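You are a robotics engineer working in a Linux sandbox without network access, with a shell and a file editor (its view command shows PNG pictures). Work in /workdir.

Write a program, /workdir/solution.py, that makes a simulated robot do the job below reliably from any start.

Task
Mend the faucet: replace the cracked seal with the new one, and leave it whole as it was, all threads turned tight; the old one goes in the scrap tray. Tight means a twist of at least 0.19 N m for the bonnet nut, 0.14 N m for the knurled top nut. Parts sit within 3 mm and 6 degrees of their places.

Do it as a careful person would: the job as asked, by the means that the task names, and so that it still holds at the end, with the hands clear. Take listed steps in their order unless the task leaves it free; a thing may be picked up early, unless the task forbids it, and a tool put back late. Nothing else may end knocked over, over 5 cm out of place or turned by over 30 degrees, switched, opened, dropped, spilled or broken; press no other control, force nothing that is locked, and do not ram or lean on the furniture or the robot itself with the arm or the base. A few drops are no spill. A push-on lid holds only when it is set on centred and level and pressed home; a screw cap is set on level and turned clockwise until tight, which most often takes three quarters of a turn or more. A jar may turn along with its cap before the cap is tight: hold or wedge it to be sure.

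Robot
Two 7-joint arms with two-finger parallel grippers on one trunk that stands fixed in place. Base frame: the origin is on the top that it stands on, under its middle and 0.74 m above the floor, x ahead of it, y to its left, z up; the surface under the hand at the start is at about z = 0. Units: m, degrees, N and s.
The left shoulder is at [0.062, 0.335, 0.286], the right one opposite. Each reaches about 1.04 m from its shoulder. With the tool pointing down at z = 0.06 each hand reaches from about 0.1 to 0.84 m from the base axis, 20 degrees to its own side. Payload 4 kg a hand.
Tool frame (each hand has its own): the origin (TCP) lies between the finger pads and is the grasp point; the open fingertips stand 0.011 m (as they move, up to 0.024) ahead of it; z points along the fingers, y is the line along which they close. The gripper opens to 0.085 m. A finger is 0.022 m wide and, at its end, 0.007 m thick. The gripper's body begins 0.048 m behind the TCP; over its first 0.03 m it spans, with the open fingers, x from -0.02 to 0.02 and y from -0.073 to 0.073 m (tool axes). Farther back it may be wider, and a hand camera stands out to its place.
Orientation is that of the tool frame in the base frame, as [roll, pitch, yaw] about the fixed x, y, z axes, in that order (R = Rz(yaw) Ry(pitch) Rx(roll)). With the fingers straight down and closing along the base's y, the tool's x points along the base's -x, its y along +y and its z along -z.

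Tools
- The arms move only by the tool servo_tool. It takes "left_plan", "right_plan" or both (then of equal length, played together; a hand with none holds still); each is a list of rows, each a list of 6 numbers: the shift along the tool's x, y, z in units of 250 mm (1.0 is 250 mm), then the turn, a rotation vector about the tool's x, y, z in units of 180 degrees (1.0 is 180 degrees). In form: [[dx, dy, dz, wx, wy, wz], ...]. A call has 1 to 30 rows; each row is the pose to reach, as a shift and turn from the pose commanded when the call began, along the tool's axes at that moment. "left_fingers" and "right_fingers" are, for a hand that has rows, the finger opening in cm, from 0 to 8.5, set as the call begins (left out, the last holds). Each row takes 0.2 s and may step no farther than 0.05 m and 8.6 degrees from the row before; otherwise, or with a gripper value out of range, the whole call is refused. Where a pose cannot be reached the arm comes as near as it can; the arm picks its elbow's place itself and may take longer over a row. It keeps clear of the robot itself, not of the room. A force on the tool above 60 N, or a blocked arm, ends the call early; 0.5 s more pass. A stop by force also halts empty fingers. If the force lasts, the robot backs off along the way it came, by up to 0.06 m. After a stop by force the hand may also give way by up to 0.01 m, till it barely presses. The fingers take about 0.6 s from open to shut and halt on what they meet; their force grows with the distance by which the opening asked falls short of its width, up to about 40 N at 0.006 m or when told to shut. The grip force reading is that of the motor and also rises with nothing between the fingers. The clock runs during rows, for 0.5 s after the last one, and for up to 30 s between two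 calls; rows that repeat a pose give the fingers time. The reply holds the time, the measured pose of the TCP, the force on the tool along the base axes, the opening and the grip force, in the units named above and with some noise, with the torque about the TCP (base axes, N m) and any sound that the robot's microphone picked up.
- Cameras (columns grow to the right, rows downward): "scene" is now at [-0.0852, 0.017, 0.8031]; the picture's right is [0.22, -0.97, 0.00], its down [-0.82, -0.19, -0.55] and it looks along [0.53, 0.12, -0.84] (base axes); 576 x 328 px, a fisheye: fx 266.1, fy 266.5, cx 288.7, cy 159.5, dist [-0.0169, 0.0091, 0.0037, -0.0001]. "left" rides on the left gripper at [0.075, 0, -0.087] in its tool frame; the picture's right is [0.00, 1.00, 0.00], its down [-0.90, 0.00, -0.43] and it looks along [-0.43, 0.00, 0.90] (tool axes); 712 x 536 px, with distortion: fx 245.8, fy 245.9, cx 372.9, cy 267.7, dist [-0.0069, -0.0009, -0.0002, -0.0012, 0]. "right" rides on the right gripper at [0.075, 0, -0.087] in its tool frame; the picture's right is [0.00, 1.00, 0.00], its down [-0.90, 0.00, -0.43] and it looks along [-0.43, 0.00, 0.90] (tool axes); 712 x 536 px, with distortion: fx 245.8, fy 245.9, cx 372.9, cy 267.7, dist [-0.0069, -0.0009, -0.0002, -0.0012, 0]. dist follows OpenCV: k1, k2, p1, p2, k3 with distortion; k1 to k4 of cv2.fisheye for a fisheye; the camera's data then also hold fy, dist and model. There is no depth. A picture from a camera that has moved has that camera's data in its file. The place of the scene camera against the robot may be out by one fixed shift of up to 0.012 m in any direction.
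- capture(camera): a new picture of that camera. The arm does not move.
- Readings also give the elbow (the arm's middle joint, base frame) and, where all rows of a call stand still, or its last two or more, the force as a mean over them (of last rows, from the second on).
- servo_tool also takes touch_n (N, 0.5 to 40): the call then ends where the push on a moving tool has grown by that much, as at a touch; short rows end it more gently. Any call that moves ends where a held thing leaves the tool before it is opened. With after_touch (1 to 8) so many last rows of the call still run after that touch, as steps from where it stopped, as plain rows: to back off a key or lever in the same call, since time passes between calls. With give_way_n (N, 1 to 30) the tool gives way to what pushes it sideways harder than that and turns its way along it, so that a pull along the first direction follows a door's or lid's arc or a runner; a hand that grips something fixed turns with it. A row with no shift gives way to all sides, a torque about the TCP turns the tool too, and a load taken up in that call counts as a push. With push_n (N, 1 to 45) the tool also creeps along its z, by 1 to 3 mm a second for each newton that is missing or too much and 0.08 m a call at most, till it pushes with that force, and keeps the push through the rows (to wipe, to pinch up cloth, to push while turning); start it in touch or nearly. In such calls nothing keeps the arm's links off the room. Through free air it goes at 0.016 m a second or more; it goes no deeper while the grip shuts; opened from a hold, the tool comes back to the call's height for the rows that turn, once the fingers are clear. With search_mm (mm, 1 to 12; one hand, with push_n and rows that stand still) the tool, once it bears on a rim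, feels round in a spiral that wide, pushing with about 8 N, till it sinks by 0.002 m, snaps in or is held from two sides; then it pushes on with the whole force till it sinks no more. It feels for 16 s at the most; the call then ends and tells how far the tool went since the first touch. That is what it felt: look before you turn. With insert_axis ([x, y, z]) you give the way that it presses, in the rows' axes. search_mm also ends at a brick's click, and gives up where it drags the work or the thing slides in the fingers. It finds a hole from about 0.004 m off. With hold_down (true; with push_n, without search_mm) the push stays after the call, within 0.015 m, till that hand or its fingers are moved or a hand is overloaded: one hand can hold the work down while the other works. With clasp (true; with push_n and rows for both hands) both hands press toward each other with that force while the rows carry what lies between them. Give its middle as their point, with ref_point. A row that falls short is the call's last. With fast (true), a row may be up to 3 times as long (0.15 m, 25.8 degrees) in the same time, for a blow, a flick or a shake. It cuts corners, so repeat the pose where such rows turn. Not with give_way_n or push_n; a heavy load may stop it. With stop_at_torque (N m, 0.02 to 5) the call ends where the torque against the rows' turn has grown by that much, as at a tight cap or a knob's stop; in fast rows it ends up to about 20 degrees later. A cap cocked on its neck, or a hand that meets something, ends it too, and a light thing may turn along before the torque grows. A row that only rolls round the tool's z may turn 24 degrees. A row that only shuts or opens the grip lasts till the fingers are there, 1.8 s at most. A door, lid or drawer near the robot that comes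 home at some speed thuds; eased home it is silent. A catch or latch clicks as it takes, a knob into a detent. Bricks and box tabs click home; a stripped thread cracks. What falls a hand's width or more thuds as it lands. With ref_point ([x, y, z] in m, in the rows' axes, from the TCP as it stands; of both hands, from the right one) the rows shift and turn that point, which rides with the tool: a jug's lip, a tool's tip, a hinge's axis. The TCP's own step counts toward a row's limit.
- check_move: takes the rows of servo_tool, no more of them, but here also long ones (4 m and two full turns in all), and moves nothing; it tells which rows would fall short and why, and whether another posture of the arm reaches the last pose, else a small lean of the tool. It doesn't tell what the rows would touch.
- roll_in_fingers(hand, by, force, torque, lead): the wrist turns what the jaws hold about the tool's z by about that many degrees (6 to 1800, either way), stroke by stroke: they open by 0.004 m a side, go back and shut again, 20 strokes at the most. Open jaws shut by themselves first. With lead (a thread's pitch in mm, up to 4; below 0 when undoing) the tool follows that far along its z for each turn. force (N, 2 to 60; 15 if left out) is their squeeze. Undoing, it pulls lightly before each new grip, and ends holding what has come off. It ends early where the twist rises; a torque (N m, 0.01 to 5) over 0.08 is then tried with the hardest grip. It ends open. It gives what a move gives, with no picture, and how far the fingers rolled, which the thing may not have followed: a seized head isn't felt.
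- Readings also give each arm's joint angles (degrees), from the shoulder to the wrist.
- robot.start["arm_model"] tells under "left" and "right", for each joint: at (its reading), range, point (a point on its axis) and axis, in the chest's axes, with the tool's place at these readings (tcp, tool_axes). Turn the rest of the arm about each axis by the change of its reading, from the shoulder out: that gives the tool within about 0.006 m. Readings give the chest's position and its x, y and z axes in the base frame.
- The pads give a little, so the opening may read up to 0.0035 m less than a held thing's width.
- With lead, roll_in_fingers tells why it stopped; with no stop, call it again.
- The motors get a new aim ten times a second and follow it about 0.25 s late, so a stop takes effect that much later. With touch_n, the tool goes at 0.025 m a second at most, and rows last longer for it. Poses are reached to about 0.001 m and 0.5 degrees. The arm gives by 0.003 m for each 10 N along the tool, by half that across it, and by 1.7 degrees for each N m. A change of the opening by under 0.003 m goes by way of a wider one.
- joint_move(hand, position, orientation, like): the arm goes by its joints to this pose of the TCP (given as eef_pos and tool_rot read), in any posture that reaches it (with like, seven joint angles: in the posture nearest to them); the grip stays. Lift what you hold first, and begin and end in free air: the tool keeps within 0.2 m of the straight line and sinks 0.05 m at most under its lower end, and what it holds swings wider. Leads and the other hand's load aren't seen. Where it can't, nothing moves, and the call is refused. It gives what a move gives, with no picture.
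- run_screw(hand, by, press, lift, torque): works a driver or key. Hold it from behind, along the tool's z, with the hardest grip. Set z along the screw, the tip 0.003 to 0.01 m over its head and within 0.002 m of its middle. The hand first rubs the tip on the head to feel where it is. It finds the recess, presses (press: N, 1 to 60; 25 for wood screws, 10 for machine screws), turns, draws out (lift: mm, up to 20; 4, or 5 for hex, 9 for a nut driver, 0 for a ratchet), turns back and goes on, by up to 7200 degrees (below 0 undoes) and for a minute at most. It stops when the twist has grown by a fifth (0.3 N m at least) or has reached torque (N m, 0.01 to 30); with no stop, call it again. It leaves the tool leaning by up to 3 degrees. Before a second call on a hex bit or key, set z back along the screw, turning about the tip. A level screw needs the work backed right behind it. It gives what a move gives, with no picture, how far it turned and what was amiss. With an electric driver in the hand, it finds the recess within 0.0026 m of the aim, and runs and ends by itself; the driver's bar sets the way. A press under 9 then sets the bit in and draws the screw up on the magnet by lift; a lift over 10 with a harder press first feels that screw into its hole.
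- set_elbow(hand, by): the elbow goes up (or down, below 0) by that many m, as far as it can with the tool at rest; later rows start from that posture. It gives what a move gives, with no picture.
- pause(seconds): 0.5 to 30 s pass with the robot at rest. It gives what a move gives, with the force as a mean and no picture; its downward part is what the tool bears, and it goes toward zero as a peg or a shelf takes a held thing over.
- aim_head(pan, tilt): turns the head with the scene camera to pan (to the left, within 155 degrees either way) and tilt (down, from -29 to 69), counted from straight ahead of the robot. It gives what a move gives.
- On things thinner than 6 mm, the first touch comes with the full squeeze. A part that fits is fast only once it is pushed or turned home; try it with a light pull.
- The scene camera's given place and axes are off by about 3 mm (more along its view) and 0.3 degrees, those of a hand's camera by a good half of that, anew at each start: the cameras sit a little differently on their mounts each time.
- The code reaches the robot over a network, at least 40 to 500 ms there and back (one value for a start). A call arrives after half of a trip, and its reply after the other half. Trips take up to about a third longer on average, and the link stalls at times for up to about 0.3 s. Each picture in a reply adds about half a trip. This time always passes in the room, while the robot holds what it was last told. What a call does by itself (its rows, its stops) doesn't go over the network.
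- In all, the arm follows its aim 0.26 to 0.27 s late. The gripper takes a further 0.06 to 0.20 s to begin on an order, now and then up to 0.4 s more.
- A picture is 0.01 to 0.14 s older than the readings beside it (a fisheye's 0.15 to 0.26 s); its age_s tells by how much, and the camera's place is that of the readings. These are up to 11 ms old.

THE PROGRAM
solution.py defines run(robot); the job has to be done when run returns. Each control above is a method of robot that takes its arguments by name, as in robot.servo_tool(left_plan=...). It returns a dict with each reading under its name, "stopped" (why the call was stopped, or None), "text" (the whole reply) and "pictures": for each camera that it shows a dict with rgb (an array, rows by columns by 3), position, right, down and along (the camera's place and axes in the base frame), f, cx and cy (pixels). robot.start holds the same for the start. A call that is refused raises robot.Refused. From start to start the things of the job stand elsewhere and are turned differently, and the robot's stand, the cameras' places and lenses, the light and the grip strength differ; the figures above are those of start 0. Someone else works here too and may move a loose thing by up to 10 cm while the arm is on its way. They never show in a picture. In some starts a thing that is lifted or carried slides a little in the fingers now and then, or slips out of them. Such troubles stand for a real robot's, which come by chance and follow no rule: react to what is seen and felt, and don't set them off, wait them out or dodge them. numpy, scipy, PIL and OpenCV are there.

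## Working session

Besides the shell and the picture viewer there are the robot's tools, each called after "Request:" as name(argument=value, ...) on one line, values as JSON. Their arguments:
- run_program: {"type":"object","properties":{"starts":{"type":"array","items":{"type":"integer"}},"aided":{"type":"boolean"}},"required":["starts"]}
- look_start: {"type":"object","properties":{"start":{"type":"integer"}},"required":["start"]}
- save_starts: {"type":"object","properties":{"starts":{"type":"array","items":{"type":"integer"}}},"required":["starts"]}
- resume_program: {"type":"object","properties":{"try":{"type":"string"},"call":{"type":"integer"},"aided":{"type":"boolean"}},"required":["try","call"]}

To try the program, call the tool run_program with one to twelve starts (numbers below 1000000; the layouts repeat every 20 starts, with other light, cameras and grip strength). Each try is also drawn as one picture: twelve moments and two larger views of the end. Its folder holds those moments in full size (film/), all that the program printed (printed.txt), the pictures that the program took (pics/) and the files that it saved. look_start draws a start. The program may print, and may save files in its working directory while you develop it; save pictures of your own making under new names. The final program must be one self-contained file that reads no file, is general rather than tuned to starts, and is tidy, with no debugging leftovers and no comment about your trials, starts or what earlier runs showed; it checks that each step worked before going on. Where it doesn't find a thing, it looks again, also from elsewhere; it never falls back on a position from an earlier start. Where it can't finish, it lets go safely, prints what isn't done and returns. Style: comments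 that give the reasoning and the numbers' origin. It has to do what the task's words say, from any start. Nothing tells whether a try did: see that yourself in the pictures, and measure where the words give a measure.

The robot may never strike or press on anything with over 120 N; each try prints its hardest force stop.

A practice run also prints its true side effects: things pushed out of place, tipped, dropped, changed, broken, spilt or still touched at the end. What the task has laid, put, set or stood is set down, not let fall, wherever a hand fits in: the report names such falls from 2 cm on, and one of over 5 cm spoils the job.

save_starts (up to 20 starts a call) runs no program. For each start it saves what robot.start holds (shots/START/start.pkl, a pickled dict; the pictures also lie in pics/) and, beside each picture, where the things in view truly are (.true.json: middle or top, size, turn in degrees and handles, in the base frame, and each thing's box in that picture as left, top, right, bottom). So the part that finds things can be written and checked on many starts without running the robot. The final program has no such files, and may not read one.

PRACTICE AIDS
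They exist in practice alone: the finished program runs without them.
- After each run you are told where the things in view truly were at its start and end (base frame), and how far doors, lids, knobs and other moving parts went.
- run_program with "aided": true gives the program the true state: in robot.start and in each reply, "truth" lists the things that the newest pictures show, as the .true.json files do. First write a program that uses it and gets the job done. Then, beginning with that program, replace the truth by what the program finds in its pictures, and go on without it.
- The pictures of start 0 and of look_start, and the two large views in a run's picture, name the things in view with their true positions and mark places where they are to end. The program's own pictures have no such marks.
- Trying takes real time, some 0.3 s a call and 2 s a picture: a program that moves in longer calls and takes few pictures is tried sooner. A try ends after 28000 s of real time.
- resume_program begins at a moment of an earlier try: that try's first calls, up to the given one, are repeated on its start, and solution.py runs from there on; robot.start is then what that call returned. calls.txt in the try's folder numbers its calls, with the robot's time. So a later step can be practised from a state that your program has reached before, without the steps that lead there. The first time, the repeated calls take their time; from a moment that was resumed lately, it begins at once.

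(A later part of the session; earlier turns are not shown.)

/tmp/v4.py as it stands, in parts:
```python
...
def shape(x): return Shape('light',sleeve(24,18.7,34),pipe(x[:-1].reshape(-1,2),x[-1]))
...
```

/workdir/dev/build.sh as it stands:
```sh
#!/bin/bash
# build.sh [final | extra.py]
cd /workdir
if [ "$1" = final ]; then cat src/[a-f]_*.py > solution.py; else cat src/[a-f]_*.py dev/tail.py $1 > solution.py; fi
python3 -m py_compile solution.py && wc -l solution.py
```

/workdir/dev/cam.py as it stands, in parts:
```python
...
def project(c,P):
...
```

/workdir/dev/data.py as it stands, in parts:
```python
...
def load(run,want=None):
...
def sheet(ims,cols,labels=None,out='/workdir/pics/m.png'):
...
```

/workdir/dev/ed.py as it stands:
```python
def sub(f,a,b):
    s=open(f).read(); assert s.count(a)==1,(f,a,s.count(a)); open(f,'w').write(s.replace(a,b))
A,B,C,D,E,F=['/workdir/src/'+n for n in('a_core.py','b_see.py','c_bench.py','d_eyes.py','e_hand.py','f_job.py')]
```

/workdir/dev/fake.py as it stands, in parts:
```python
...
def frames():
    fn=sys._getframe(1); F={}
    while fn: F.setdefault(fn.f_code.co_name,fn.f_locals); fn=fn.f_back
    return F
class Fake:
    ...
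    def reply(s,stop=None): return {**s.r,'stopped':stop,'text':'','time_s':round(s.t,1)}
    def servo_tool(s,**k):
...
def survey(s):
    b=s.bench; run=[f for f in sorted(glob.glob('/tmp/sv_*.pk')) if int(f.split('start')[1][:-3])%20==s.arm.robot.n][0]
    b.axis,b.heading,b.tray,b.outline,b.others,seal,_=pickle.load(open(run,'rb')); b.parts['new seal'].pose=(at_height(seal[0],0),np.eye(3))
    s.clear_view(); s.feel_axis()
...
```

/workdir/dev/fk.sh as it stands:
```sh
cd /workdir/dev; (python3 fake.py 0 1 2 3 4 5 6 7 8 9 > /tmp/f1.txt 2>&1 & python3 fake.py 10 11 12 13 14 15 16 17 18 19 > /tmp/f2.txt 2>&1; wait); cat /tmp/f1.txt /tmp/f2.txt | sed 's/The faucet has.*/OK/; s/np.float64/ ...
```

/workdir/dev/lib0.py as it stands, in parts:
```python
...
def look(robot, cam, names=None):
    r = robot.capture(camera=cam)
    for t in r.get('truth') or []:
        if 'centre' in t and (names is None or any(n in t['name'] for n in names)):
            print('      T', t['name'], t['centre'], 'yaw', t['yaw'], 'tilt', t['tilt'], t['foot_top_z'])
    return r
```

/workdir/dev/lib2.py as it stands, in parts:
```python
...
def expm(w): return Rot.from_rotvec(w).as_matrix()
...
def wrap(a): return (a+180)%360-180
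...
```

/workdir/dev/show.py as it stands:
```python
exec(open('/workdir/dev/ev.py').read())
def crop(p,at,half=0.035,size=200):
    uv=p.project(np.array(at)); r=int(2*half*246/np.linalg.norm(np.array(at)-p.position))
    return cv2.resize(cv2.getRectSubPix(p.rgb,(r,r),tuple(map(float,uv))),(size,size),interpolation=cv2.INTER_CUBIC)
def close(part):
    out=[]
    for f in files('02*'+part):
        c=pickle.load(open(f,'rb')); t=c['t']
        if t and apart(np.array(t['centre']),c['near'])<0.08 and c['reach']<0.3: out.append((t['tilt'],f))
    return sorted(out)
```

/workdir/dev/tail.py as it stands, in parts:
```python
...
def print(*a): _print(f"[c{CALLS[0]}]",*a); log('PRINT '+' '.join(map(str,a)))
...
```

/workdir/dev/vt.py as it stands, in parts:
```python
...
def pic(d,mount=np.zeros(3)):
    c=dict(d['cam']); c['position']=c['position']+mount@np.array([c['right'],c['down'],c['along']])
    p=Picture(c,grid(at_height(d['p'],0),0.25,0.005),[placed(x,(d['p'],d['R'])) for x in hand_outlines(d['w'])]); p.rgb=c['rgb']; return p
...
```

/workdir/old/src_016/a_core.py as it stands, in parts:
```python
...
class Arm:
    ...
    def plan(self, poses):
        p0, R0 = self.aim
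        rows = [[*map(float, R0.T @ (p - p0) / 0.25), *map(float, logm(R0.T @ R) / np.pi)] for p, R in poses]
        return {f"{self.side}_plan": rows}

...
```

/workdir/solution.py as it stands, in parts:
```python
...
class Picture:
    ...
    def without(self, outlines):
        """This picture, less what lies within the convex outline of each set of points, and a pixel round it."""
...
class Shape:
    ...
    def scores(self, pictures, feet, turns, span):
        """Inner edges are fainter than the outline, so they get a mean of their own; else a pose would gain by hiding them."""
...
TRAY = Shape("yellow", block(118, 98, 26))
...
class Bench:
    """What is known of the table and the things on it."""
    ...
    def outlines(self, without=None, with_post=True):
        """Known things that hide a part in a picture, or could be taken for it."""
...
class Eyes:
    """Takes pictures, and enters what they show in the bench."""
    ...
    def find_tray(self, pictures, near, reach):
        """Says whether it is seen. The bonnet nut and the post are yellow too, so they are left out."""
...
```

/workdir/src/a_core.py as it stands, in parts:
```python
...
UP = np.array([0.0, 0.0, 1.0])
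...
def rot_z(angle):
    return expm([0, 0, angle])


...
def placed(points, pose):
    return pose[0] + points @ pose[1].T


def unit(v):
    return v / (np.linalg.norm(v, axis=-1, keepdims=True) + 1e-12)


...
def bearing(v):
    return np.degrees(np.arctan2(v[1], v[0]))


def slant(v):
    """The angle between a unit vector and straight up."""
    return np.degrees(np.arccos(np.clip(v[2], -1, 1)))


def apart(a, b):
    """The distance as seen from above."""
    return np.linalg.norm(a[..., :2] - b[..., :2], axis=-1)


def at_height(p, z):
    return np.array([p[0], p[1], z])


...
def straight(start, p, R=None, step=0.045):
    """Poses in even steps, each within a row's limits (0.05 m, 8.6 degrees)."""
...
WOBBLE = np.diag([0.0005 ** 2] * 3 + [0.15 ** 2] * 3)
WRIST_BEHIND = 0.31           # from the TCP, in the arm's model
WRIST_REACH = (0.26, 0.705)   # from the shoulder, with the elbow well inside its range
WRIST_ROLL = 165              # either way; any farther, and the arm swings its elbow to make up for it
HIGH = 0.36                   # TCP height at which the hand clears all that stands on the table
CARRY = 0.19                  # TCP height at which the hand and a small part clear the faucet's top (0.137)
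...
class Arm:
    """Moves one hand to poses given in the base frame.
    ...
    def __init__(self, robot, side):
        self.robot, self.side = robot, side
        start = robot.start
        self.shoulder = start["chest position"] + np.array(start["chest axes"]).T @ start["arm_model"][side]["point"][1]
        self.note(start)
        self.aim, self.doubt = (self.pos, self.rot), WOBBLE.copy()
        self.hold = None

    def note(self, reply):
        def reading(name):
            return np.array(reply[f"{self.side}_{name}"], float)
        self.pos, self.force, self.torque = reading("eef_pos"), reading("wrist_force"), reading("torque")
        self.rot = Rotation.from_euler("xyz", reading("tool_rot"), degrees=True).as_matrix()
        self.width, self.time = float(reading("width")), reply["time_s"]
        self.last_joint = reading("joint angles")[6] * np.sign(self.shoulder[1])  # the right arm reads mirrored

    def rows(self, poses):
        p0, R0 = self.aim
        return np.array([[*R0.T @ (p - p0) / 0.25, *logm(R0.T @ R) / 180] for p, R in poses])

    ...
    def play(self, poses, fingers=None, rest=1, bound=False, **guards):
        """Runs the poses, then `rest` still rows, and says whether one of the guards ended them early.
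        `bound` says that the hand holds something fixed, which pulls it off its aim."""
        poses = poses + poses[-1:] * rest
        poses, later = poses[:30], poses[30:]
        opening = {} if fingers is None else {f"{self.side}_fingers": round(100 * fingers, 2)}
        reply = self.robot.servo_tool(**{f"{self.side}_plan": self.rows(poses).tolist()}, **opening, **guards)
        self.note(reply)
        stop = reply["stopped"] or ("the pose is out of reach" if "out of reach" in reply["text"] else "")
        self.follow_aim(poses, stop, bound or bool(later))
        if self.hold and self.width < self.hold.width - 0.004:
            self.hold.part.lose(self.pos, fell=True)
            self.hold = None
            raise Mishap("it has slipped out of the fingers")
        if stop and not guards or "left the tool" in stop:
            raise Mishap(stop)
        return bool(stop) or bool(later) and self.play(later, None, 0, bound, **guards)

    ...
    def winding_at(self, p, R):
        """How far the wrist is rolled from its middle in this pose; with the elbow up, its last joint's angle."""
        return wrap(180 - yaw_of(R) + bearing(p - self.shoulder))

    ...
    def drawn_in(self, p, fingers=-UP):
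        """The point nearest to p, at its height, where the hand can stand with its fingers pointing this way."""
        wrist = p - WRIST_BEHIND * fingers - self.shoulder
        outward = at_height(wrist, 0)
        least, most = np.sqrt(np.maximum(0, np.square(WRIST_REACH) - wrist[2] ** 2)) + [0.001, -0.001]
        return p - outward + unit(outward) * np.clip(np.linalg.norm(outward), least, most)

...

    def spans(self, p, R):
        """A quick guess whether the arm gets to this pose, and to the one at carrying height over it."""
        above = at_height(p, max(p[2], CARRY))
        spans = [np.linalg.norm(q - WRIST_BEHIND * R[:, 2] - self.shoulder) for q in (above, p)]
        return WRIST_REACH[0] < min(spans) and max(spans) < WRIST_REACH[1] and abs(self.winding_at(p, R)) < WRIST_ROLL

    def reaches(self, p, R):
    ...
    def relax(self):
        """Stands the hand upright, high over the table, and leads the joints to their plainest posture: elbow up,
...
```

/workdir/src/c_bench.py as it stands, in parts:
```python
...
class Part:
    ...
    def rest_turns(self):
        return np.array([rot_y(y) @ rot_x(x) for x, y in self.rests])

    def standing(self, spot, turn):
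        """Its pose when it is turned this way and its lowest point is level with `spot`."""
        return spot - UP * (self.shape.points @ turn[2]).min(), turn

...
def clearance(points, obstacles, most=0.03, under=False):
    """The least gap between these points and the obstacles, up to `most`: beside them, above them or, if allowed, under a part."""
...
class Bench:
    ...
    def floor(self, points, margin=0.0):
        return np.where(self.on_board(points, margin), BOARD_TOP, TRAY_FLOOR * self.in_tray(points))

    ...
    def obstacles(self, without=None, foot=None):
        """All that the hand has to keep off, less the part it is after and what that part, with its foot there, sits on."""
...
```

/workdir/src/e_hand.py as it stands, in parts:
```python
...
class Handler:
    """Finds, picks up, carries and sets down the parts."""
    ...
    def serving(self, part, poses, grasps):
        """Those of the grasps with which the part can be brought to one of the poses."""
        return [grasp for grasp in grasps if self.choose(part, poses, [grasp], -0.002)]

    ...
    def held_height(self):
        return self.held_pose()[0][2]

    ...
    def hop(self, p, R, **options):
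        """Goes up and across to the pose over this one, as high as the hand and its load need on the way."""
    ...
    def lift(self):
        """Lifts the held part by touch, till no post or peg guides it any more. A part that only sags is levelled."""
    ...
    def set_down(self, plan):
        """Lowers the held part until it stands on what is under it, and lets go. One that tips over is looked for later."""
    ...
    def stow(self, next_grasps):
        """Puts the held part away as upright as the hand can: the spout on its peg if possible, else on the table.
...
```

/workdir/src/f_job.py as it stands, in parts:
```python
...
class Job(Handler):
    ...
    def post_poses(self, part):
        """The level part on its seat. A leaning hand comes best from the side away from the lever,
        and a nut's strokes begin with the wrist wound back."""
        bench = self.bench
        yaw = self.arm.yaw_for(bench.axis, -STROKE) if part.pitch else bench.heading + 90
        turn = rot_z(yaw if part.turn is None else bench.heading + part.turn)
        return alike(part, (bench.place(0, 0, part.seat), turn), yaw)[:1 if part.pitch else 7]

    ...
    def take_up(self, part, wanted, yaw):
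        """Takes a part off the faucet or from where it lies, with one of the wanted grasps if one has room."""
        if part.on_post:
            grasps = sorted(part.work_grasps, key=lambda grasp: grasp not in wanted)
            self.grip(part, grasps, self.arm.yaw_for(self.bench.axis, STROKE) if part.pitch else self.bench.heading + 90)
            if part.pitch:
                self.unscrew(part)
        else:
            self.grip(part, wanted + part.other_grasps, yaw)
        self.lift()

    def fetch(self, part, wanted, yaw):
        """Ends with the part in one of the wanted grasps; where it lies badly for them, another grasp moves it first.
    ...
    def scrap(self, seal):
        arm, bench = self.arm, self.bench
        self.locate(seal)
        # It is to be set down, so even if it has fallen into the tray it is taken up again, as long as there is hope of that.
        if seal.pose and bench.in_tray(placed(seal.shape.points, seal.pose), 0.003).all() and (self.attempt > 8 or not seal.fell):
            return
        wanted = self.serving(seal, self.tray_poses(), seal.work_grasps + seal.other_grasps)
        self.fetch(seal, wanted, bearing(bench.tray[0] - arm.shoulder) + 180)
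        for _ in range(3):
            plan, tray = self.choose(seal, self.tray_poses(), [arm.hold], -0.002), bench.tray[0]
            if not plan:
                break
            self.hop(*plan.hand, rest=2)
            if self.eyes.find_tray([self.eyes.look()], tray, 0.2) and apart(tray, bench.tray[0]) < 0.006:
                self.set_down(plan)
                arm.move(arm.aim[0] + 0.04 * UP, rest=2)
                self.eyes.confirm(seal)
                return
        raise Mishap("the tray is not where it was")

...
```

View /workdir/runs/027_start103/film.png

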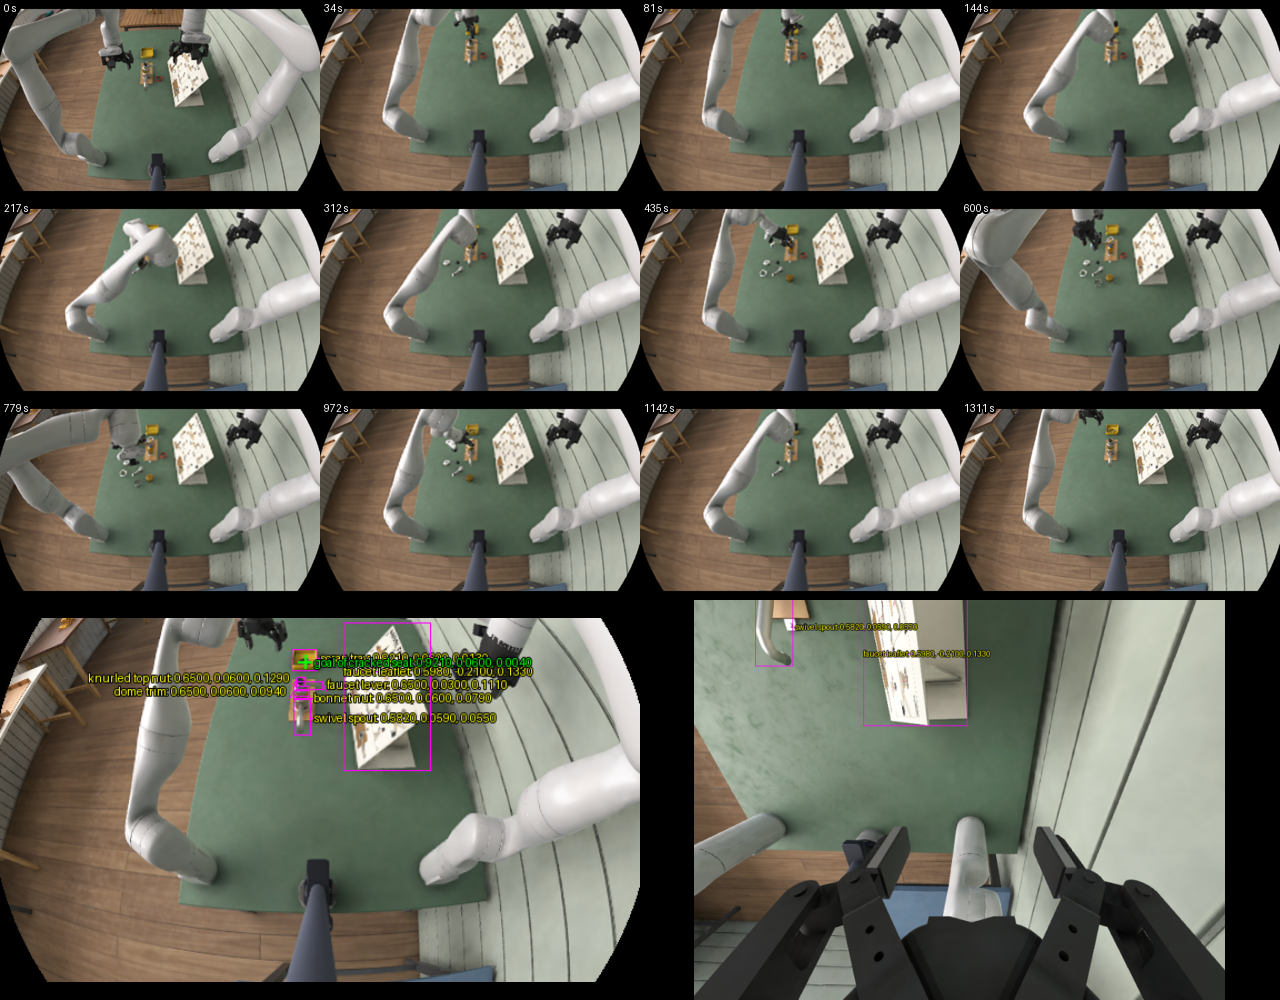

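```bash
cd /workdir; export OMP_NUM_THREADS=1 OPENBLAS_NUM_THREADS=1; cat dev/data.py; cat > /tmp/mk.py <<'E'
exec(open('/workdir/dev/vt.py').read())
out=[]
for f in sorted(glob.glob('/workdir/runs/02[1-6]_*/data.pks')):
    with open(f,'rb') as g:
        while True:
            try: d=pickle.load(g)
            except Exception: break
            if d['tag'].startswith('look<scrap'):
                d['run']=f.split('/')[-2]; out.append(d)
pickle.dump(out,open('/tmp/tray.pk','wb')); print(len(out))
E
python3 /tmp/mk.py; cat > dev/evt.py <<'E'
exec(open('/workdir/dev/vt.py').read())
from multiprocessing import Pool
L=pickle.load(open('/tmp/tray.pk','rb'))
def setup(d):
    d=copy.deepcopy(d); d['cam']['rgb']=cv2.imdecode(np.frombuffer(d['cam']['rgb'],np.uint8),1); b=Bench()
    for k,v in d['bench'].items(): setattr(b,k,v)
    b.others=b.others.astype(float)
    for k,(o,p,l) in d['parts'].items(): q=b.parts[k]; q.on_post,q.pose,q.lost_at=o,p,l
    t=[t for t in d['truth'] if t['name']=='scrap tray']; t=np.array(t[0].get('centre') or t[0].get('top')) if t else None
    return d,b,pic(d,d['mount']),t
def work(k):
    d,b,p,t=setup(L[k]); old=b.tray; e=Eyes(None,None,b); ok=e.find_tray([p],old[0],0.2)
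    q=p.without(b.outlines(b.parts['cracked seal'])); sc=TRAY.scores([q],b.tray[0][None],b.tray[1][None],1)[0]
    return f"{d['run']} x{t[0]:.2f} lean{slant(-d['R'][:,2]):.0f} survey {1000*apart(old[0],t):.0f} view {1000*apart(b.tray[0],t):.0f} {ok} {sc:.2f}"
if __name__=='__main__':
    print('; '.join(Pool(2).map(work,range(len(L)),1)))
E
time python3 dev/evt.py
cat src/a_core.py > solution.py; cat >> solution.py <<'E'

def run(robot):
    r = robot.pause(seconds=0.5)
    arm = Arm.__new__(Arm); arm.robot, arm.side, arm.shoulder, arm.hold = robot, "left", np.array([0.062, 0.335, 0.286]), None
    arm.note(r); arm.aim, arm.doubt = (arm.pos, arm.rot), WOBBLE.copy()
    goal = np.array([0.8, 0.335, 0.42])
    for g, kw in ((goal, {}), (goal - [0.3, 0, 0], {}), (goal - [0.15, 0, 0], {}), (goal, dict(touch_n=15)), (goal - [0.3, 0, 0], {})):
        r = robot.servo_tool(left_plan=arm.rows(straight(arm.aim, g) + [(g, arm.aim[1])]).tolist(), **kw)
        arm.aim = (g, arm.aim[1])
        print(g, r["left_eef_pos"], r["stopped"], [l[:260] for l in r["text"].split("\n") if "reach" in l or "command" in l])
E
```

```text
import pickle, cv2, numpy as np, glob, os
from PIL import Image, ImageDraw
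def load(run,want=None):
    p=f'/workdir/runs/{run}/data.pk'
    if os.path.exists(p+'l'): D=pickle.load(open(p+'l','rb'))
    else:
        D=[]; f=open(p+'s','rb')
        while True:
            try: D.append(pickle.load(f))
            except EOFError: break
    D=[d for d in D if want is None or want(d)]
    for d in D:
        c=d['cam']; c['rgb']=cv2.imdecode(np.frombuffer(c['rgb'],np.uint8),1); d['run']=run
        for k in ('position','right','down','along','dist'): c[k]=np.array(c[k],float)
        d['T']={}
        for t in d.get('truth') or []: d['T'].setdefault(t['name'],{}).update(t)
    return D
def sheet(ims,cols,labels=None,out='/workdir/pics/m.png'):
    w=max(i.shape[1] for i in ims); h=max(i.shape[0] for i in ims)
    S=Image.new('RGB',(w*cols,h*((len(ims)+cols-1)//cols)))
    for k,a in enumerate(ims):
        a=Image.fromarray(np.ascontiguousarray(a))
        if labels: ImageDraw.Draw(a).text((3,3),str(labels[k]),fill=(255,255,0))
        S.paste(a,((k%cols)*w,(k//cols)*h))
    S.save(out)
29
021_start22 x0.16 lean38 survey 2 view 3 True 1.20; 021_start26 x0.87 lean38 survey 2 view 2 True 1.18; 021_start30 x0.77 lean38 survey 4 view 3 True 1.04; 021_start34 x0.82 lean38 survey 1 view 2 True 1.20; 021_start35 x0.92 lean45 survey 2 view 2 True 0.72; 021_start43 x0.92 lean45 survey 1 view 1 True 0.56; 021_start43 x0.92 lean45 survey 5 view 94 True 0.61; 021_start43 x0.92 lean45 survey 15 view 96 True 0.61; 021_start43 x0.92 lean45 survey 2 view 88 True 0.56; 021_start55 x0.92 lean45 survey 1 view 99 True 0.54; 021_start55 x0.92 lean45 survey 15 view 112 True 0.65; 021_start55 x0.92 lean45 survey 1 view 97 True 0.53; 021_start55 x0.92 lean45 survey 12 view 113 True 0.66; 021_start55 x0.92 lean45 survey 2 view 102 True 0.55; 021_start56 x0.92 lean38 survey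 1 view 1 True 1.11; 023_start60 x0.77 lean38 survey 3 view 3 True 1.17; 023_start71 x0.72 lean38 survey 2 view 3 True 1.16; 025_start44 x0.87 lean38 survey 2 view 2 True 1.21; 025_start45 x0.82 lean38 survey 1 view 1 True 1.20; 025_start51 x0.72 lean38 survey 3 view 3 True 1.20; 025_start53 x0.92 lean45 survey 1 view 1 True 0.73; 026_start41 x0.87 lean38 survey 1 view 2 True 1.14; 026_start42 x0.16 lean38 survey 4 view 4 True 1.22; 026_start47 x0.87 lean38 survey 1 view 1 True 1.20; 026_start54 x0.82 lean38 survey 2 view 3 True 1.18; 026_start57 x0.72 lean38 survey 1 view 3 True 1.12; 026_start58 x0.87 lean38 survey 3 view 2 True 0.79; 026_start59 x0.82 lean25 survey 2 view 4 True 0.70; 026_start66 x0.87 lean38 survey 1 view 3 True 0.77
real	0m7.582s
user	0m14.247s
sys	0m0.263s
```

Request:
resume_program(try="027_start108", call=1, aided=true)

```text
start 108: the program ran to its end; ended at 19 s after 6 calls; force stops 0; side effects: none; picture: runs/029_start108/film.png
truly, at the start (base frame, m): new seal middle [0.51, -0.039, 0.005], turned 64.0 degrees; swivel spout middle [0.481, 0.06, 0.055], turned -180.0 degrees; glide ring middle [0.549, 0.06, 0.059], turned -180.0 degrees; dome trim middle [0.55, 0.06, 0.094], turned -180.0 degrees; faucet lever middle [0.55, 0.03, 0.111], turned -180.0 degrees; bonnet nut middle [0.55, 0.06, 0.079], turned -180.0 degrees; knurled top nut middle [0.55, 0.06, 0.129], turned -180.0 degrees; cracked seal middle [0.55, 0.06, 0.014], turned -180.0 degrees; scrap tray top [0.82, 0.06, 0.004], turned -180.0 degrees; faucet leaflet middle [0.546, -0.291, 0.133], turned 163.0 degrees
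truly, at the end (base frame, m): new seal middle [0.51, -0.039, 0.005], turned 64.0 degrees; swivel spout middle [0.481, 0.06, 0.055], turned -180.0 degrees; glide ring middle [0.549, 0.06, 0.059], turned -180.0 degrees; dome trim middle [0.55, 0.06, 0.094], turned -180.0 degrees; faucet lever middle [0.55, 0.03, 0.111], turned -180.0 degrees; bonnet nut middle [0.55, 0.06, 0.079], turned -180.0 degrees; knurled top nut middle [0.55, 0.06, 0.129], turned -180.0 degrees; cracked seal middle [0.55, 0.06, 0.014], turned -180.0 degrees; scrap tray top [0.82, 0.06, 0.004], turned -180.0 degrees; faucet leaflet middle [0.546, -0.291, 0.133], turned 163.0 degrees
[0.8   0.335 0.42 ] [0.641, 0.2916, 0.4151] None ['left hand out of reach, approached as far as the arm can: row 9 (row 9: joint 6, 7 at its end (1 is at the shoulder); short by 0.042 m and 0.0 degrees)']
[0.5   0.335 0.42 ] [0.3402, 0.2904, 0.4125] None []
[0.65  0.335 0.42 ] [0.4921, 0.2914, 0.4117] None []
[0.8   0.335 0.42 ] [0.641, 0.2914, 0.4113] None []
[0.5   0.335 0.42 ] [0.3373, 0.2931, 0.4121] None []
```

```bash
cd /workdir; dev/build.sh final; cmp solution.py old/final_027.py && echo restored
```

```text
1586 solution.py
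restored
```

```bash
cd /workdir; cat > /tmp/t.py <<'E'
__name__='x'
exec(open('/workdir/dev/evt.py').read())
ims=[]
for k in (1,4,6,9,10,27):
    d,b,p,t=setup(L[k]); e=Eyes(None,None,b); e.find_tray([p],b.tray[0],0.2)
    q=p.without(b.outlines(b.parts['cracked seal'])); im=(p.rgb*(0.55+0.45*q.usable[...,None])).astype(np.uint8)
    for u in p.project(placed(TRAY.points,b.tray)): cv2.circle(im,tuple(int(x) for x in u),2,(0,255,255),-1)
    ims.append(cv2.resize(im,(427,322),interpolation=cv2.INTER_AREA))
sheet(ims,3)
E
python3 /tmp/t.py
```

```text
Traceback (most recent call last):
  File "/tmp/t.py", line 2, in <module>
    exec(open('/workdir/dev/evt.py').read())
    ~~~~^^^^^^^^^^^^^^^^^^^^^^^^^^^^^^^^^^^^
  File "<string>", line 1, in <module>
  File "<string>", line 4, in <module>
  File "<string>", line 35, in <module>
AttributeError: 'NoneType' object has no attribute '__dict__'. Did you mean: '__dir__'?
```

View /workdir/pics/m.png

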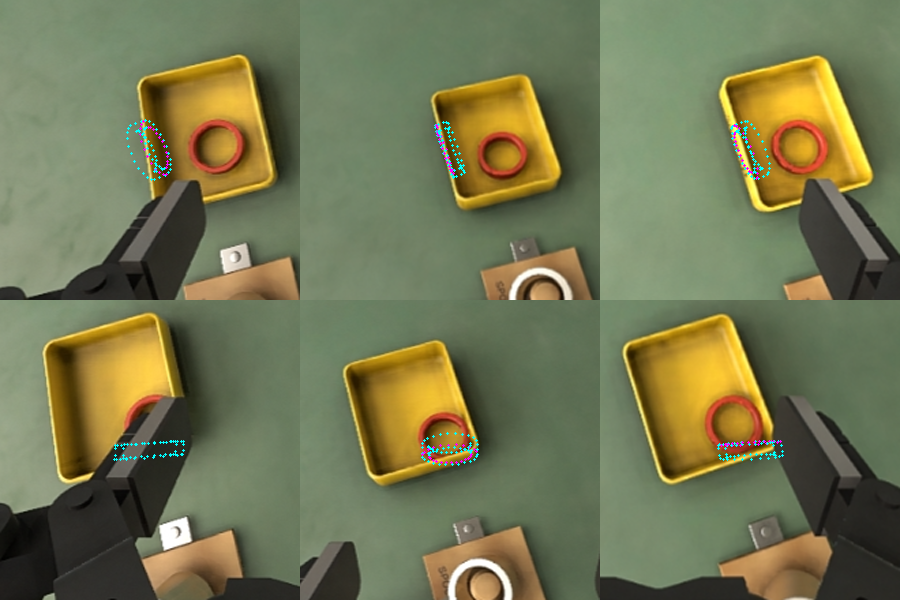

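```bash
cd /workdir; sed -i "1d; s/exec(open('\/workdir\/dev\/evt.py').read())/exec(open('\/workdir\/dev\/evt.py').read().split('if __name__')[0])/" /tmp/t.py; python3 /tmp/t.py
```

```text
(no output)
```

View /workdir/pics/m.png

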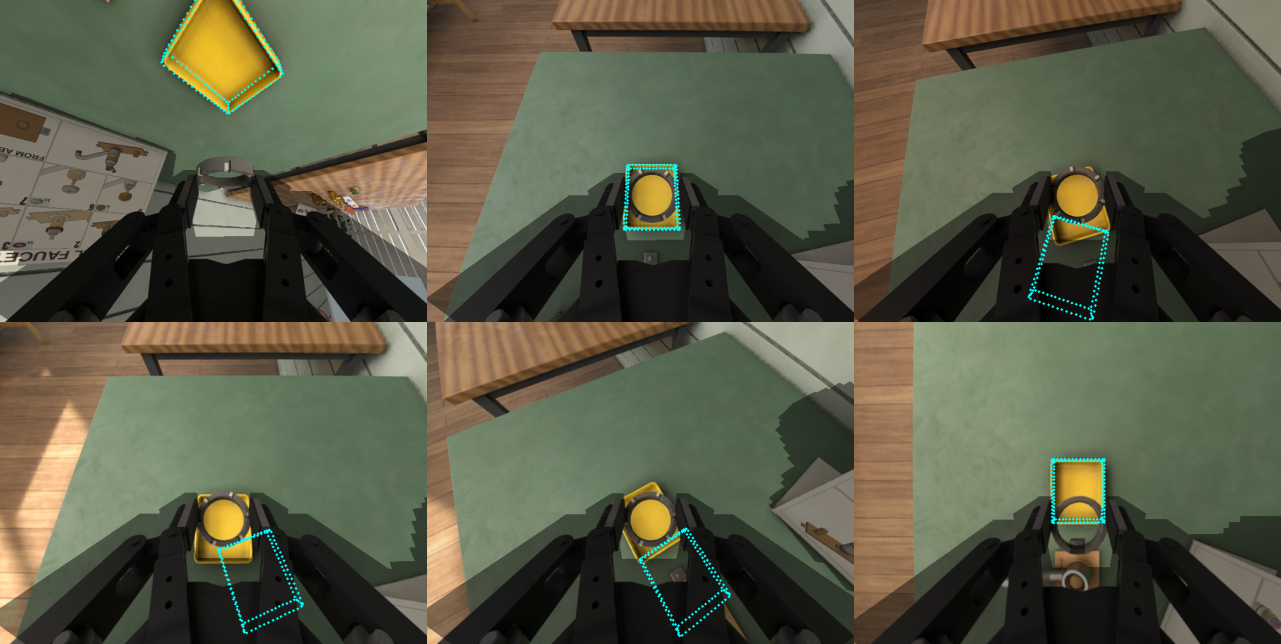

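```bash
cd /workdir; python3 - <<'E'
exec(open('/workdir/dev/ed.py').read())
sub(A,"""WRIST_BEHIND = 0.31           # from the TCP, in the arm's model
WRIST_REACH = (0.26, 0.705)   # from the shoulder, with the elbow well inside its range
""","""LIMBS = (0.421, 0.314)        # upper arm and forearm, in the arm's model
WRIST_BEHIND = 0.31           # from the TCP, in the same model
WRIST_REACH = (0.26, 0.705)   # from the shoulder, with the elbow well inside its range
WRIST_BEND = 105              # its joint ends at 117; the rest is left for drawing back and rising over things
""")
sub(A,"""        self.hold = None

    def note""","""        self.hold, self.stuck = None, False

    def note""")
sub(A,"""        stop = reply["stopped"] or ("the pose is out of reach" if "out of reach" in reply["text"] else "")
""","""        self.stuck = "out of reach" in reply["text"]
        stop = reply["stopped"] or ("the pose is out of reach" if self.stuck else "")
""")
sub(A,'''    def spans(self, p, R):
        """A quick guess whether the arm gets to this pose, and to the one at carrying height over it."""
        above = at_height(p, max(p[2], CARRY))
        spans = [np.linalg.norm(q - WRIST_BEHIND * R[:, 2] - self.shoulder) for q in (above, p)]
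        return WRIST_REACH[0] < min(spans) and max(spans) < WRIST_REACH[1] and abs(self.winding_at(p, R)) < WRIST_ROLL
''','''    def suits_wrist(self, p, fingers):
        """Whether the wrist is in reach and not bent too far, with the elbow up."""
        wrist, (upper, fore) = p - WRIST_BEHIND * fingers - self.shoulder, LIMBS
        span = np.linalg.norm(wrist)
        if not WRIST_REACH[0] < span < WRIST_REACH[1]:
            return False
        dip = np.degrees(np.arccos((span ** 2 + fore ** 2 - upper ** 2) / (2 * span * fore)))
        forearm = expm(dip * unit(np.cross(UP, wrist))) @ wrist / span
        return forearm @ fingers > np.cos(np.radians(WRIST_BEND))

    def spans(self, p, R):
        """A quick guess whether the arm gets to this pose, and to the one at carrying height over it."""
        above = at_height(p, max(p[2], CARRY))
        return abs(self.winding_at(p, R)) < WRIST_ROLL and all(self.suits_wrist(q, R[:, 2]) for q in (above, p))
''')
sub(F,"""            self.hop(*plan.hand, rest=2)
            if self.eyes.find_tray([self.eyes.look()], tray, 0.2) and apart(tray, bench.tray[0]) < 0.006:
                self.set_down(plan)
""","""            # Where the hand leans with its camera raised, the seal would hide the tray, so it looks from farther back.
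            p, R = plan.hand
            back = 0.22 if R[2, 0] > 0.2 else 0
            self.hop(arm.drawn_in(at_height(p - back * R[:, 2], CARRY), R[:, 2]), R, rest=2)
            if self.eyes.find_tray([self.eyes.look()], tray, 0.2) and apart(tray, bench.tray[0]) < 0.006:
                self.hop(p, R)
                self.set_down(plan)
""")
sub(F,"""            self.lift()
            self.stow(arm.hold.part.work_grasps)
""","""            if arm.stuck and self.held_height() > CARRY / 2:
                arm.relax()
            else:
                self.lift()
            self.stow(arm.hold.part.work_grasps)
""")
E
cat > /tmp/t.py <<'E'
exec(open('/workdir/dev/vt.py').read())
a=Arm.__new__(Arm); a.shoulder=np.array([0.062,0.335,0.286])
for p,r,j in (([0.4262,-0.0197,0.1908],[178.7,36.1,-29.5],117.5),([0.4253,-0.0191,0.1565],[178.9,36.6,-29.4],113.4),([0.3359,0.17,0.3819],[-180,0,180],87.2)):
    R=Rotation.from_euler('xyz',r,degrees=True).as_matrix(); WRIST_REACH=(0.2,0.73)
    for WRIST_BEND in range(60,140):
        if a.suits_wrist(np.array(p),R[:,2]): print(WRIST_BEND,j); break
E
python3 /tmp/t.py; cp /tmp/f1.txt /tmp/f1_old.txt; cp /tmp/f2.txt /tmp/f2_old.txt; bash dev/fk.sh | grep -v "sim .*\[\]" | cut -c1-230
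```

```text
119 117.5
115 113.4
88 87.2
0: top n [60, 90] 0; lever [0, 90] 0; dome [105, -105] 0; bonne [135, 75] 0; glide [90, 150] 38; crack [-271, 1] 38; <spout back 1.3 g0> OK
1: top n [90, -90] 0; lever [150, -60] 0; dome [90, -165] 0; bonne [210, 30] 0; glide [240, -45] 38; crack [-270, 3] 38; <spout back 1.3 g0> OK
2: top n [-165, -90] 0; <lever back 0.0 g1> lever [-60, -195] 0; dome [-195, -150] 0; bonne [0, -240] 0; glide [-120, -255] 38; <spout back 0.0 g1> crack [-271, 1] 38; <spout back 2.9 g1> <lever back 0.0 g1> OK
3: top n [90, -90] 0; lever [150, -60] 0; dome [90, -165] 0; bonne [225, 0] 0; glide [180, -180] 38; crack [255, -75] 38; <crack back 0.0 g4> crack [-271, 2] 45; <spout back 6.2 g0> OK
4: top n [90, -90] 0; lever [150, -90] 0; dome [90, -165] 0; bonne [225, -60] 0; glide [-45, -225] 38; crack [-271, 1] 38; <spout back 1.3 g0> OK
5: top n [90, -90] 0; lever [135, 60] 0; dome [90, -165] 0; bonne [210, 30] 0; glide [-60, -210] 38; crack [-271, 2] 38; <spout back 1.3 g0> OK
6: top n [60, 90] 0; lever [90, -90] 0; dome [135, 75] 0; bonne [90, -165] 0; glide [90, 150] 38; crack [-272, 1] 38; <spout back 1.3 g0> OK
7: top n [90, -90] 0; lever [150, -60] 0; dome [90, -165] 0; bonne [225, -31] 0; glide [135, 75] 38; crack [-271, 2] 38; <spout back 1.3 g0> OK
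8: top n [90, -90] 0; lever [150, -60] 0; dome [89, -165] 0; bonne [210, 29] 0; glide [-61, -210] 38; crack [-271, 1] 38; <spout back 1.3 g0> OK
9: top n [60, 90] 0; lever [0, 90] 0; dome [135, 75] 0; bonne [-75, 105] 0; glide [-165, -105] 38; crack [-272, 1] 38; <spout back 1.3 g0> OK
10: top n [90, -135] 0; lever [60, -195] 0; dome [225, 15] 0; bonne [-150, -195] 0; glide [-60, -210] 38; crack [-270, 3] 38; <spout back 1.3 g0> OK
11: top n [60, 90] 0; lever [0, 90] 0; dome [-75, 105] 0; bonne [105, -105] 0; glide [-165, -105] 38; crack [-271, 2] 38; <spout back 1.3 g0> OK
12: top n [60, 90] 0; lever [90, -90] 0; dome [135, 75] 0; bonne [90, -165] 0; glide [165, -105] 38; crack [-271, 0] 38; <spout back 1.3 g0> OK
13: top n [90, -90] 0; lever [150, -60] 0; dome [90, -165] 0; bonne [180, -180] 0; glide [255, -75] 38; crack [15, -240] 38; <crack back 0.0 g4> crack [-271, 1] 45; <spout back 6.2 g0> OK
14: top n [60, 90] 0; lever [0, 90] 0; dome [105, -105] 0; bonne [135, 74] 0; glide [180, -61] 38; crack [-272, 1] 38; <spout back 1.3 g0> OK
15: top n [120, 75] 0; lever [180, 45] 0; dome [75, -195] 0; bonne [210, -30] 0; glide [255, 45] 38; crack [255, -105] 38; <crack back 0.0 g4> crack [-272, 2] 45; <spout back 6.2 g0> OK
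16: top n [90, -90] 0; lever [90, -150] 0; dome [225, 0] 0; bonne [45, -225] 0; glide [135, 75] 38; crack [315, 14] 38; <crack back 0.0 g4> crack [-271, 3] 45; <spout back 1.3 g0> OK
17: top n [-165, -90] 0; lever [-60, -195] 0; dome [210, 30] 0; bonne [-195, -165] 0; glide [45, -225] 38; crack [-271, 2] 38; <spout back 1.3 g0> OK
18: top n [90, -90] 0; lever [150, -60] 0; dome [90, -165] 0; bonne [-44, -225] 0; glide [180, -180] 38; crack [-272, 1] 38; <spout back 1.3 g0> OK
19: top n [90, -90] 0; lever [150, -91] 0; dome [89, -165] 0; bonne [-46, -225] 0; glide [225, -61] 38; crack [-271, 1] 38; <spout back 1.3 g0> OK
```

```bash
cd /workdir; cat dev/fake.py | head -70; cat dev/room.py | head -40
```

```text
import sys,os,json,glob,pickle,time,builtins
os.environ['OMP_NUM_THREADS']='1'
exec(compile(''.join(open(f).read() for f in sorted(glob.glob('/workdir/src/[a-f]_*.py'))),'sol','exec'))
os.makedirs('/tmp/fk',exist_ok=True); os.chdir('/tmp/fk')
def frames():
    fn=sys._getframe(1); F={}
    while fn: F.setdefault(fn.f_code.co_name,fn.f_locals); fn=fn.f_back
    return F
class Fake:
    class Refused(Exception): pass
    def __init__(s,n):
        s.n=n; s.start=pickle.load(open(f'/workdir/shots/{n}/start.pkl','rb')); s.r={k:v for k,v in s.start.items() if k!='pictures'}
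        s.pose={h:(np.array(s.r[h+'_eef_pos']),pointing(0)) for h in ('left','right')}; s.sh={'left':np.array([0.062,0.335,0.286]),'right':np.array([0.062,-0.335,0.286])}
        s.t=0; s.checks=0; s.short=[]; s.calls=0
    def reply(s,stop=None): return {**s.r,'stopped':stop,'text':'','time_s':round(s.t,1)}
    def servo_tool(s,**k):
        h='left' if 'left_plan' in k else 'right'; rows=np.array(k[h+'_plan']); p0,R0=s.pose[h]; assert 1<=len(rows)<=30
        ps=[(p0+R0@r[:3]*0.25,R0@expm(r[3:]*180)) for r in rows]; prev=(p0,R0); stop=None; F=frames(); names=list(F)[2:7]; s.calls+=1
        for p,R in ps:
            w=logm(prev[1].T@R); d=np.linalg.norm(p-prev[0])
            assert d<=0.05 and (np.linalg.norm(w)<=8.6 or (np.hypot(w[0],w[1])<1e-3 and d<1e-5 and abs(w[2])<=24)),(d,w,names)
            s.t+=max(0.2,d/0.025 if 'touch_n' in k else 0); prev=(p,R)
            q=s.r[h+'_joint angles']=list(s.r[h+'_joint angles']); sg=np.sign(s.sh[h][1]); q[6]+=wrap(sg*(180-yaw_of(R)+bearing(p-s.sh[h]))-q[6]); sp=np.linalg.norm(p-0.31*R[:,2]-s.sh[h])
            if abs(q[6])>185 or not 0.25<sp<0.725: s.short.append((h,names[1:5],0,round(q[6]),round(sp,3)))
            if 'stop_at_torque' in k and F['screw_in'].get('to_go',999)<200: stop='torque'; break
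        s.t+=0.7; s.pose[h]=prev
        s.r[h+'_eef_pos']=prev[0].tolist(); s.r[h+'_tool_rot']=Rotation.from_matrix(prev[1]).as_euler('xyz',degrees=True).tolist()
        f=k.get(h+'_fingers')
        if f: s.r[h+'_width']=f/100
        if f==0: s.r[h+'_width']=job.arm.hold.width if job.arm.hold else sys._getframe(3).f_locals['plan'].grasp.width
        s.r[h+'_wrist_force']=[0,0,-9 if 'thread_holds' in F and 'screw_in' in F else 0]; s.r[h+'_torque']=[0,0,0.4]
        return s.reply(stop)
    def aim_head(s,**k): return s.reply()
    def joint_move(s,**k): return s.reply()
    def check_move(s,**k):
        assert len(k['left_plan'])<=30; s.checks+=1; return {'text':'ok'}
def survey(s):
    b=s.bench; run=[f for f in sorted(glob.glob('/tmp/sv_*.pk')) if int(f.split('start')[1][:-3])%20==s.arm.robot.n][0]
    b.axis,b.heading,b.tray,b.outline,b.others,seal,_=pickle.load(open(run,'rb')); b.parts['new seal'].pose=(at_height(seal[0],0),np.eye(3))
    s.clear_view(); s.feel_axis()
Job.survey=survey
Eyes.confirm=lambda s,part:(np.zeros(3),np.eye(3)); Eyes.slide=lambda *a:0; Eyes.is_bare=lambda *a:True; Eyes.look=lambda s:None; Eyes.find_tray=lambda *a:True
_sd=Handler.set_down
def sd(s,plan):
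    print(s.arm.hold.part.name[:5],(1000*rot_z(-s.bench.heading)@(plan.pose[0]-s.bench.axis)).round().astype(int)[:2].tolist(),round(slant(-plan.hand[1][:,2])),end='; '); _sd(s,plan)
Handler.set_down=sd
_g=Handler.grip
def g(s,part,*a):
    _g(s,part,*a); h=s.arm.hold; back=np.linalg.norm(h.pose[0]-h.kind.pose[0])
    if back>0.0012 or h.kind is not part.work_grasps[0]: print(f'<{part.name[:5]} back {1000*back:.1f} g{(part.work_grasps+part.other_grasps).index(h.kind)}>',end=' ')
Handler.grip=g
_i=Job.__init__
def init(s,r):
    global job; _i(s,r); job=s
Job.__init__=init
if __name__=='__main__':
  for n in map(int,sys.argv[1:]):
    t0=time.time(); f=Fake(n); print(n,end=': '); run(f)
    seen=[]; [seen.append(x) for x in f.short if x[:3] not in [y[:3] for y in seen]]
    print('  -> sim',round(f.t),'cpu',round(time.time()-t0),'calls',f.calls,'checks',f.checks,seen[:4])
# which found poses leave the hand no room?
exec(open('/workdir/dev/show.py').read())
def handler(c):
    h=Handler.__new__(Handler); h.bench=c['b']; h.eyes=c['eyes']; a=h.arm=Arm.__new__(Arm)
    a.shoulder=np.array([0.062,0.335,0.286]); a.hold=None; a.reaches=lambda p,R:True; a.side='left'; return h
def good(*pks):
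    seen=set()
    for pk in pks:
        for r in pickle.load(open(pk,'rb')):
            if r['j'] and r['j'][0]<0.008 and r['j'][1]<20:
                key=(r['name'][:6],r['part'],tuple(np.round(np.array(r['t']['centre'])*50)))
                if key not in seen: seen.add(key); yield r
if __name__=='__main__':
    ims=[];labels=[];n={}
    for r in good(*sys.argv[1:]):
        c=case(f"/tmp/cases/{r['name']}.pk"); h=handler(c); P=c['P']; P.pose=r['pose']; P.on_post=False
        try: pl=h.plan_grip(P,P.work_grasps+P.other_grasps,0); k='under' if pl.approach[2]<0.015 else 'ok' if pl.gap>=ROOMY else f'tight{1000*pl.gap:.0f}'
        except Mishap: k='none'
        n.setdefault(P.name,{}).setdefault(k[:5],0); n[P.name][k[:5]]+=1
        if k!='ok':
            p=max(c['pics'],key=lambda p:p.shows(placed(P.shape.points,P.pose)).mean()); im=draw(p,P.shape,P.pose,110,240)
            if k!='none':
                c0=p.project(placed(P.shape.points,P.pose)).mean(0); hp=placed(hand_points(pl.grasp.opening,pl.grasp.width),pl.hand)
                for q in p.project(hp[hp[:,2]<0.06]): cv2.circle(im,tuple(((q-c0+110)*240/220).astype(int).tolist()),1,(255,255,0),-1)
            ims.append(im); labels.append(r['name']+' '+k)
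    print(n); sheet(ims,6,labels)
```

```bash
cd /workdir/dev; cat > fbend.py <<'E'
exec(open('/workdir/dev/fake.py').read().split("if __name__")[0])
import io,contextlib
def bend(a,p,R):
    w=p-0.31*R[:,2]-a.shoulder; s=np.linalg.norm(w); dip=np.degrees(np.arccos(np.clip((s*s+0.314**2-0.421**2)/(2*s*0.314),-1,1)))
    return np.degrees(np.arccos((expm(dip*unit(np.cross(UP,w)))@w/s)@R[:,2]))
MAX=[0,'']; _p=Arm.play
def play(s,poses,*a,**k):
    b=max(bend(s,*q) for q in poses)
    if b>MAX[0]: MAX[:]=[round(b),'<'.join(list(frames())[1:6])]
    return _p(s,poses,*a,**k)
mode=sys.argv[1]; WRIST_BEND=int(sys.argv[2])
if mode=='nominal':
    _rows=Arm.rows
    def rows(s,poses):
        F=list(frames())
        if 'reaches' not in F:
            b=max(bend(s,*q) for q in poses)
            if b>MAX[0]: MAX[:]=[round(b),'<'.join(F[2:6])]
        return _rows(s,poses)
    Arm.rows=rows
    Y=[]; _so=Job.slide_on
    def so(s,part,turn,depth):
        if part.tilt: Y.append(round(wrap(bearing(turn[:,0])-s.bench.heading-90)))
        return _so(s,part,turn,depth)
    Job.slide_on=so
    for n in (0,2,3,7,8,13,15,17):
        MAX[:]=[0,'']; Y.clear()
        with contextlib.redirect_stdout(io.StringIO()): run(Fake(n))
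        print(WRIST_BEND,n,MAX,Y)
else:
    LAST={}; N=[0]
    _lg=Handler.let_go
    def lg(s):
        part=s.arm.hold.part; pose=_lg(s); LAST[part.name]=pose; N[0]+=1; return pose
    Handler.let_go=lg
    def locate(s,part):
        if part.on_post or part.pose: return
        foot,turn=LAST[part.name]; rest=max(part.rest_turns(),key=lambda r:r[2]@turn[2])
        ax=np.cross(turn@rest[2],UP); turn=expm(np.degrees(np.arcsin(min(1,np.linalg.norm(ax))))*unit(ax))@turn
        part.pose=part.standing(at_height(foot,0),turn)
    Handler.locate=locate
    rng=np.random.default_rng(1); res={}
    for name,k in [('spout',1),('spout',2),('spout',3),('lever',1),('lever',3),('dome',2),('top nut',1),('glide ring',1)]:
        for i in range(6):
            n=int(rng.choice([0,1,3,8,9]))
            with contextlib.redirect_stdout(io.StringIO()):
                j=Job(Fake(n)); j.survey(); b=j.bench; P=b.parts[name]
                for q in b.parts.values():
                    q.on_post=False
                    if q is P: break
                while True:
                    pose=P.standing(b.axis+[*rng.uniform(-0.22,0.22,2),0],rot_z(rng.uniform(0,360))@P.rest_turns()[k]); pts=placed(P.shape.points,pose)
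                    if not b.floor(pts,0.005).any() and clearance(pts,b.obstacles(P))>0.01: break
                P.pose,P.fell,N[0]=pose,True,0
                try: poses=j.post_poses(P); j.fetch(P,j.serving(P,poses,P.work_grasps),bearing(poses[0][1][:,0])); r=N[0]
                except (Mishap,Trouble) as e: r='X'+str(e)[:14]
            res.setdefault(f'{name}{k}',[]).append(r)
    print(WRIST_BEND,res)
E
(python3 fbend.py nominal 105 > /tmp/a.txt 2>&1 & python3 fbend.py nominal 179 > /tmp/b.txt 2>&1; wait); cat /tmp/a.txt /tmp/b.txt;  (timeout 400 python3 fbend.py r 105 > /tmp/a.txt 2>&1 & timeout 400 python3 fbend.py r 117 > /tmp/b.txt 2>&1; wait); cat /tmp/a.txt /tmp/b.txt
```

```text
105 0 [103, 'move<rise<travel<hop'] [0, -45]
105 2 [103, 'move<rise<travel<hop'] [0, -45]
105 3 [95, 'travel<clear_view<survey<persist'] [0, 45]
105 7 [108, 'move<rise<travel<hop'] [0, -45]
105 8 [103, 'move<rise<travel<hop'] [0, -45]
105 13 [95, 'travel<clear_view<survey<persist'] [0, 45]
105 15 [95, 'travel<clear_view<survey<persist'] [0, 45]
105 17 [96, 'move<rise<clear_view<survey'] [0, -45]
179 0 [103, 'move<rise<travel<hop'] [0, -45]
179 2 [117, 'move<rise<travel<hop'] [0, -45]
179 3 [95, 'travel<clear_view<survey<persist'] [0, 45]
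179 7 [108, 'move<rise<travel<hop'] [0, -45]
179 8 [103, 'move<rise<travel<hop'] [0, -45]
179 13 [95, 'travel<clear_view<survey<persist'] [0, 45]
179 15 [95, 'travel<clear_view<survey<persist'] [0, 45]
179 17 [96, 'move<rise<clear_view<survey'] [0, -45]
105 {'spout1': [1, 1, 1, 1, 1, 1], 'spout2': [1, 1, 1, 1, 1, 1], 'spout3': [2, 2, 2, 2, 'Xit does not co', 2], 'lever1': [1, 1, 1, 1, 1, 1], 'lever3': ['Xit does not co', 'Xit does not co', 'Xit does not co', 'Xit does not co', 'Xit does not co', 'Xit does not co'], 'dome2': ['Xit does not co', 'Xit does not co', 1, 'Xit does not co', 'Xit does not co', 'Xit does not co'], 'top nut1': [1, 1, 1, 1, 1, 1], 'glide ring1': [0, 2, 'Xit does not co', 0, 0, 1]}
117 {'spout1': [1, 1, 1, 1, 1, 1], 'spout2': [1, 1, 1, 1, 1, 1], 'spout3': [2, 2, 2, 2, 'Xit does not co', 2], 'lever1': [1, 1, 1, 1, 1, 1], 'lever3': ['Xit does not co', 'Xit does not co', 'Xit does not co', 'Xit does not co', 'Xit does not co', 'Xit does not co'], 'dome2': ['Xit does not co', 'Xit does not co', 1, 'Xit does not co', 'Xit does not co', 'Xit does not co'], 'top nut1': [1, 1, 1, 1, 1, 1], 'glide ring1': [0, 2, 2, 0, 0, 1]}
```

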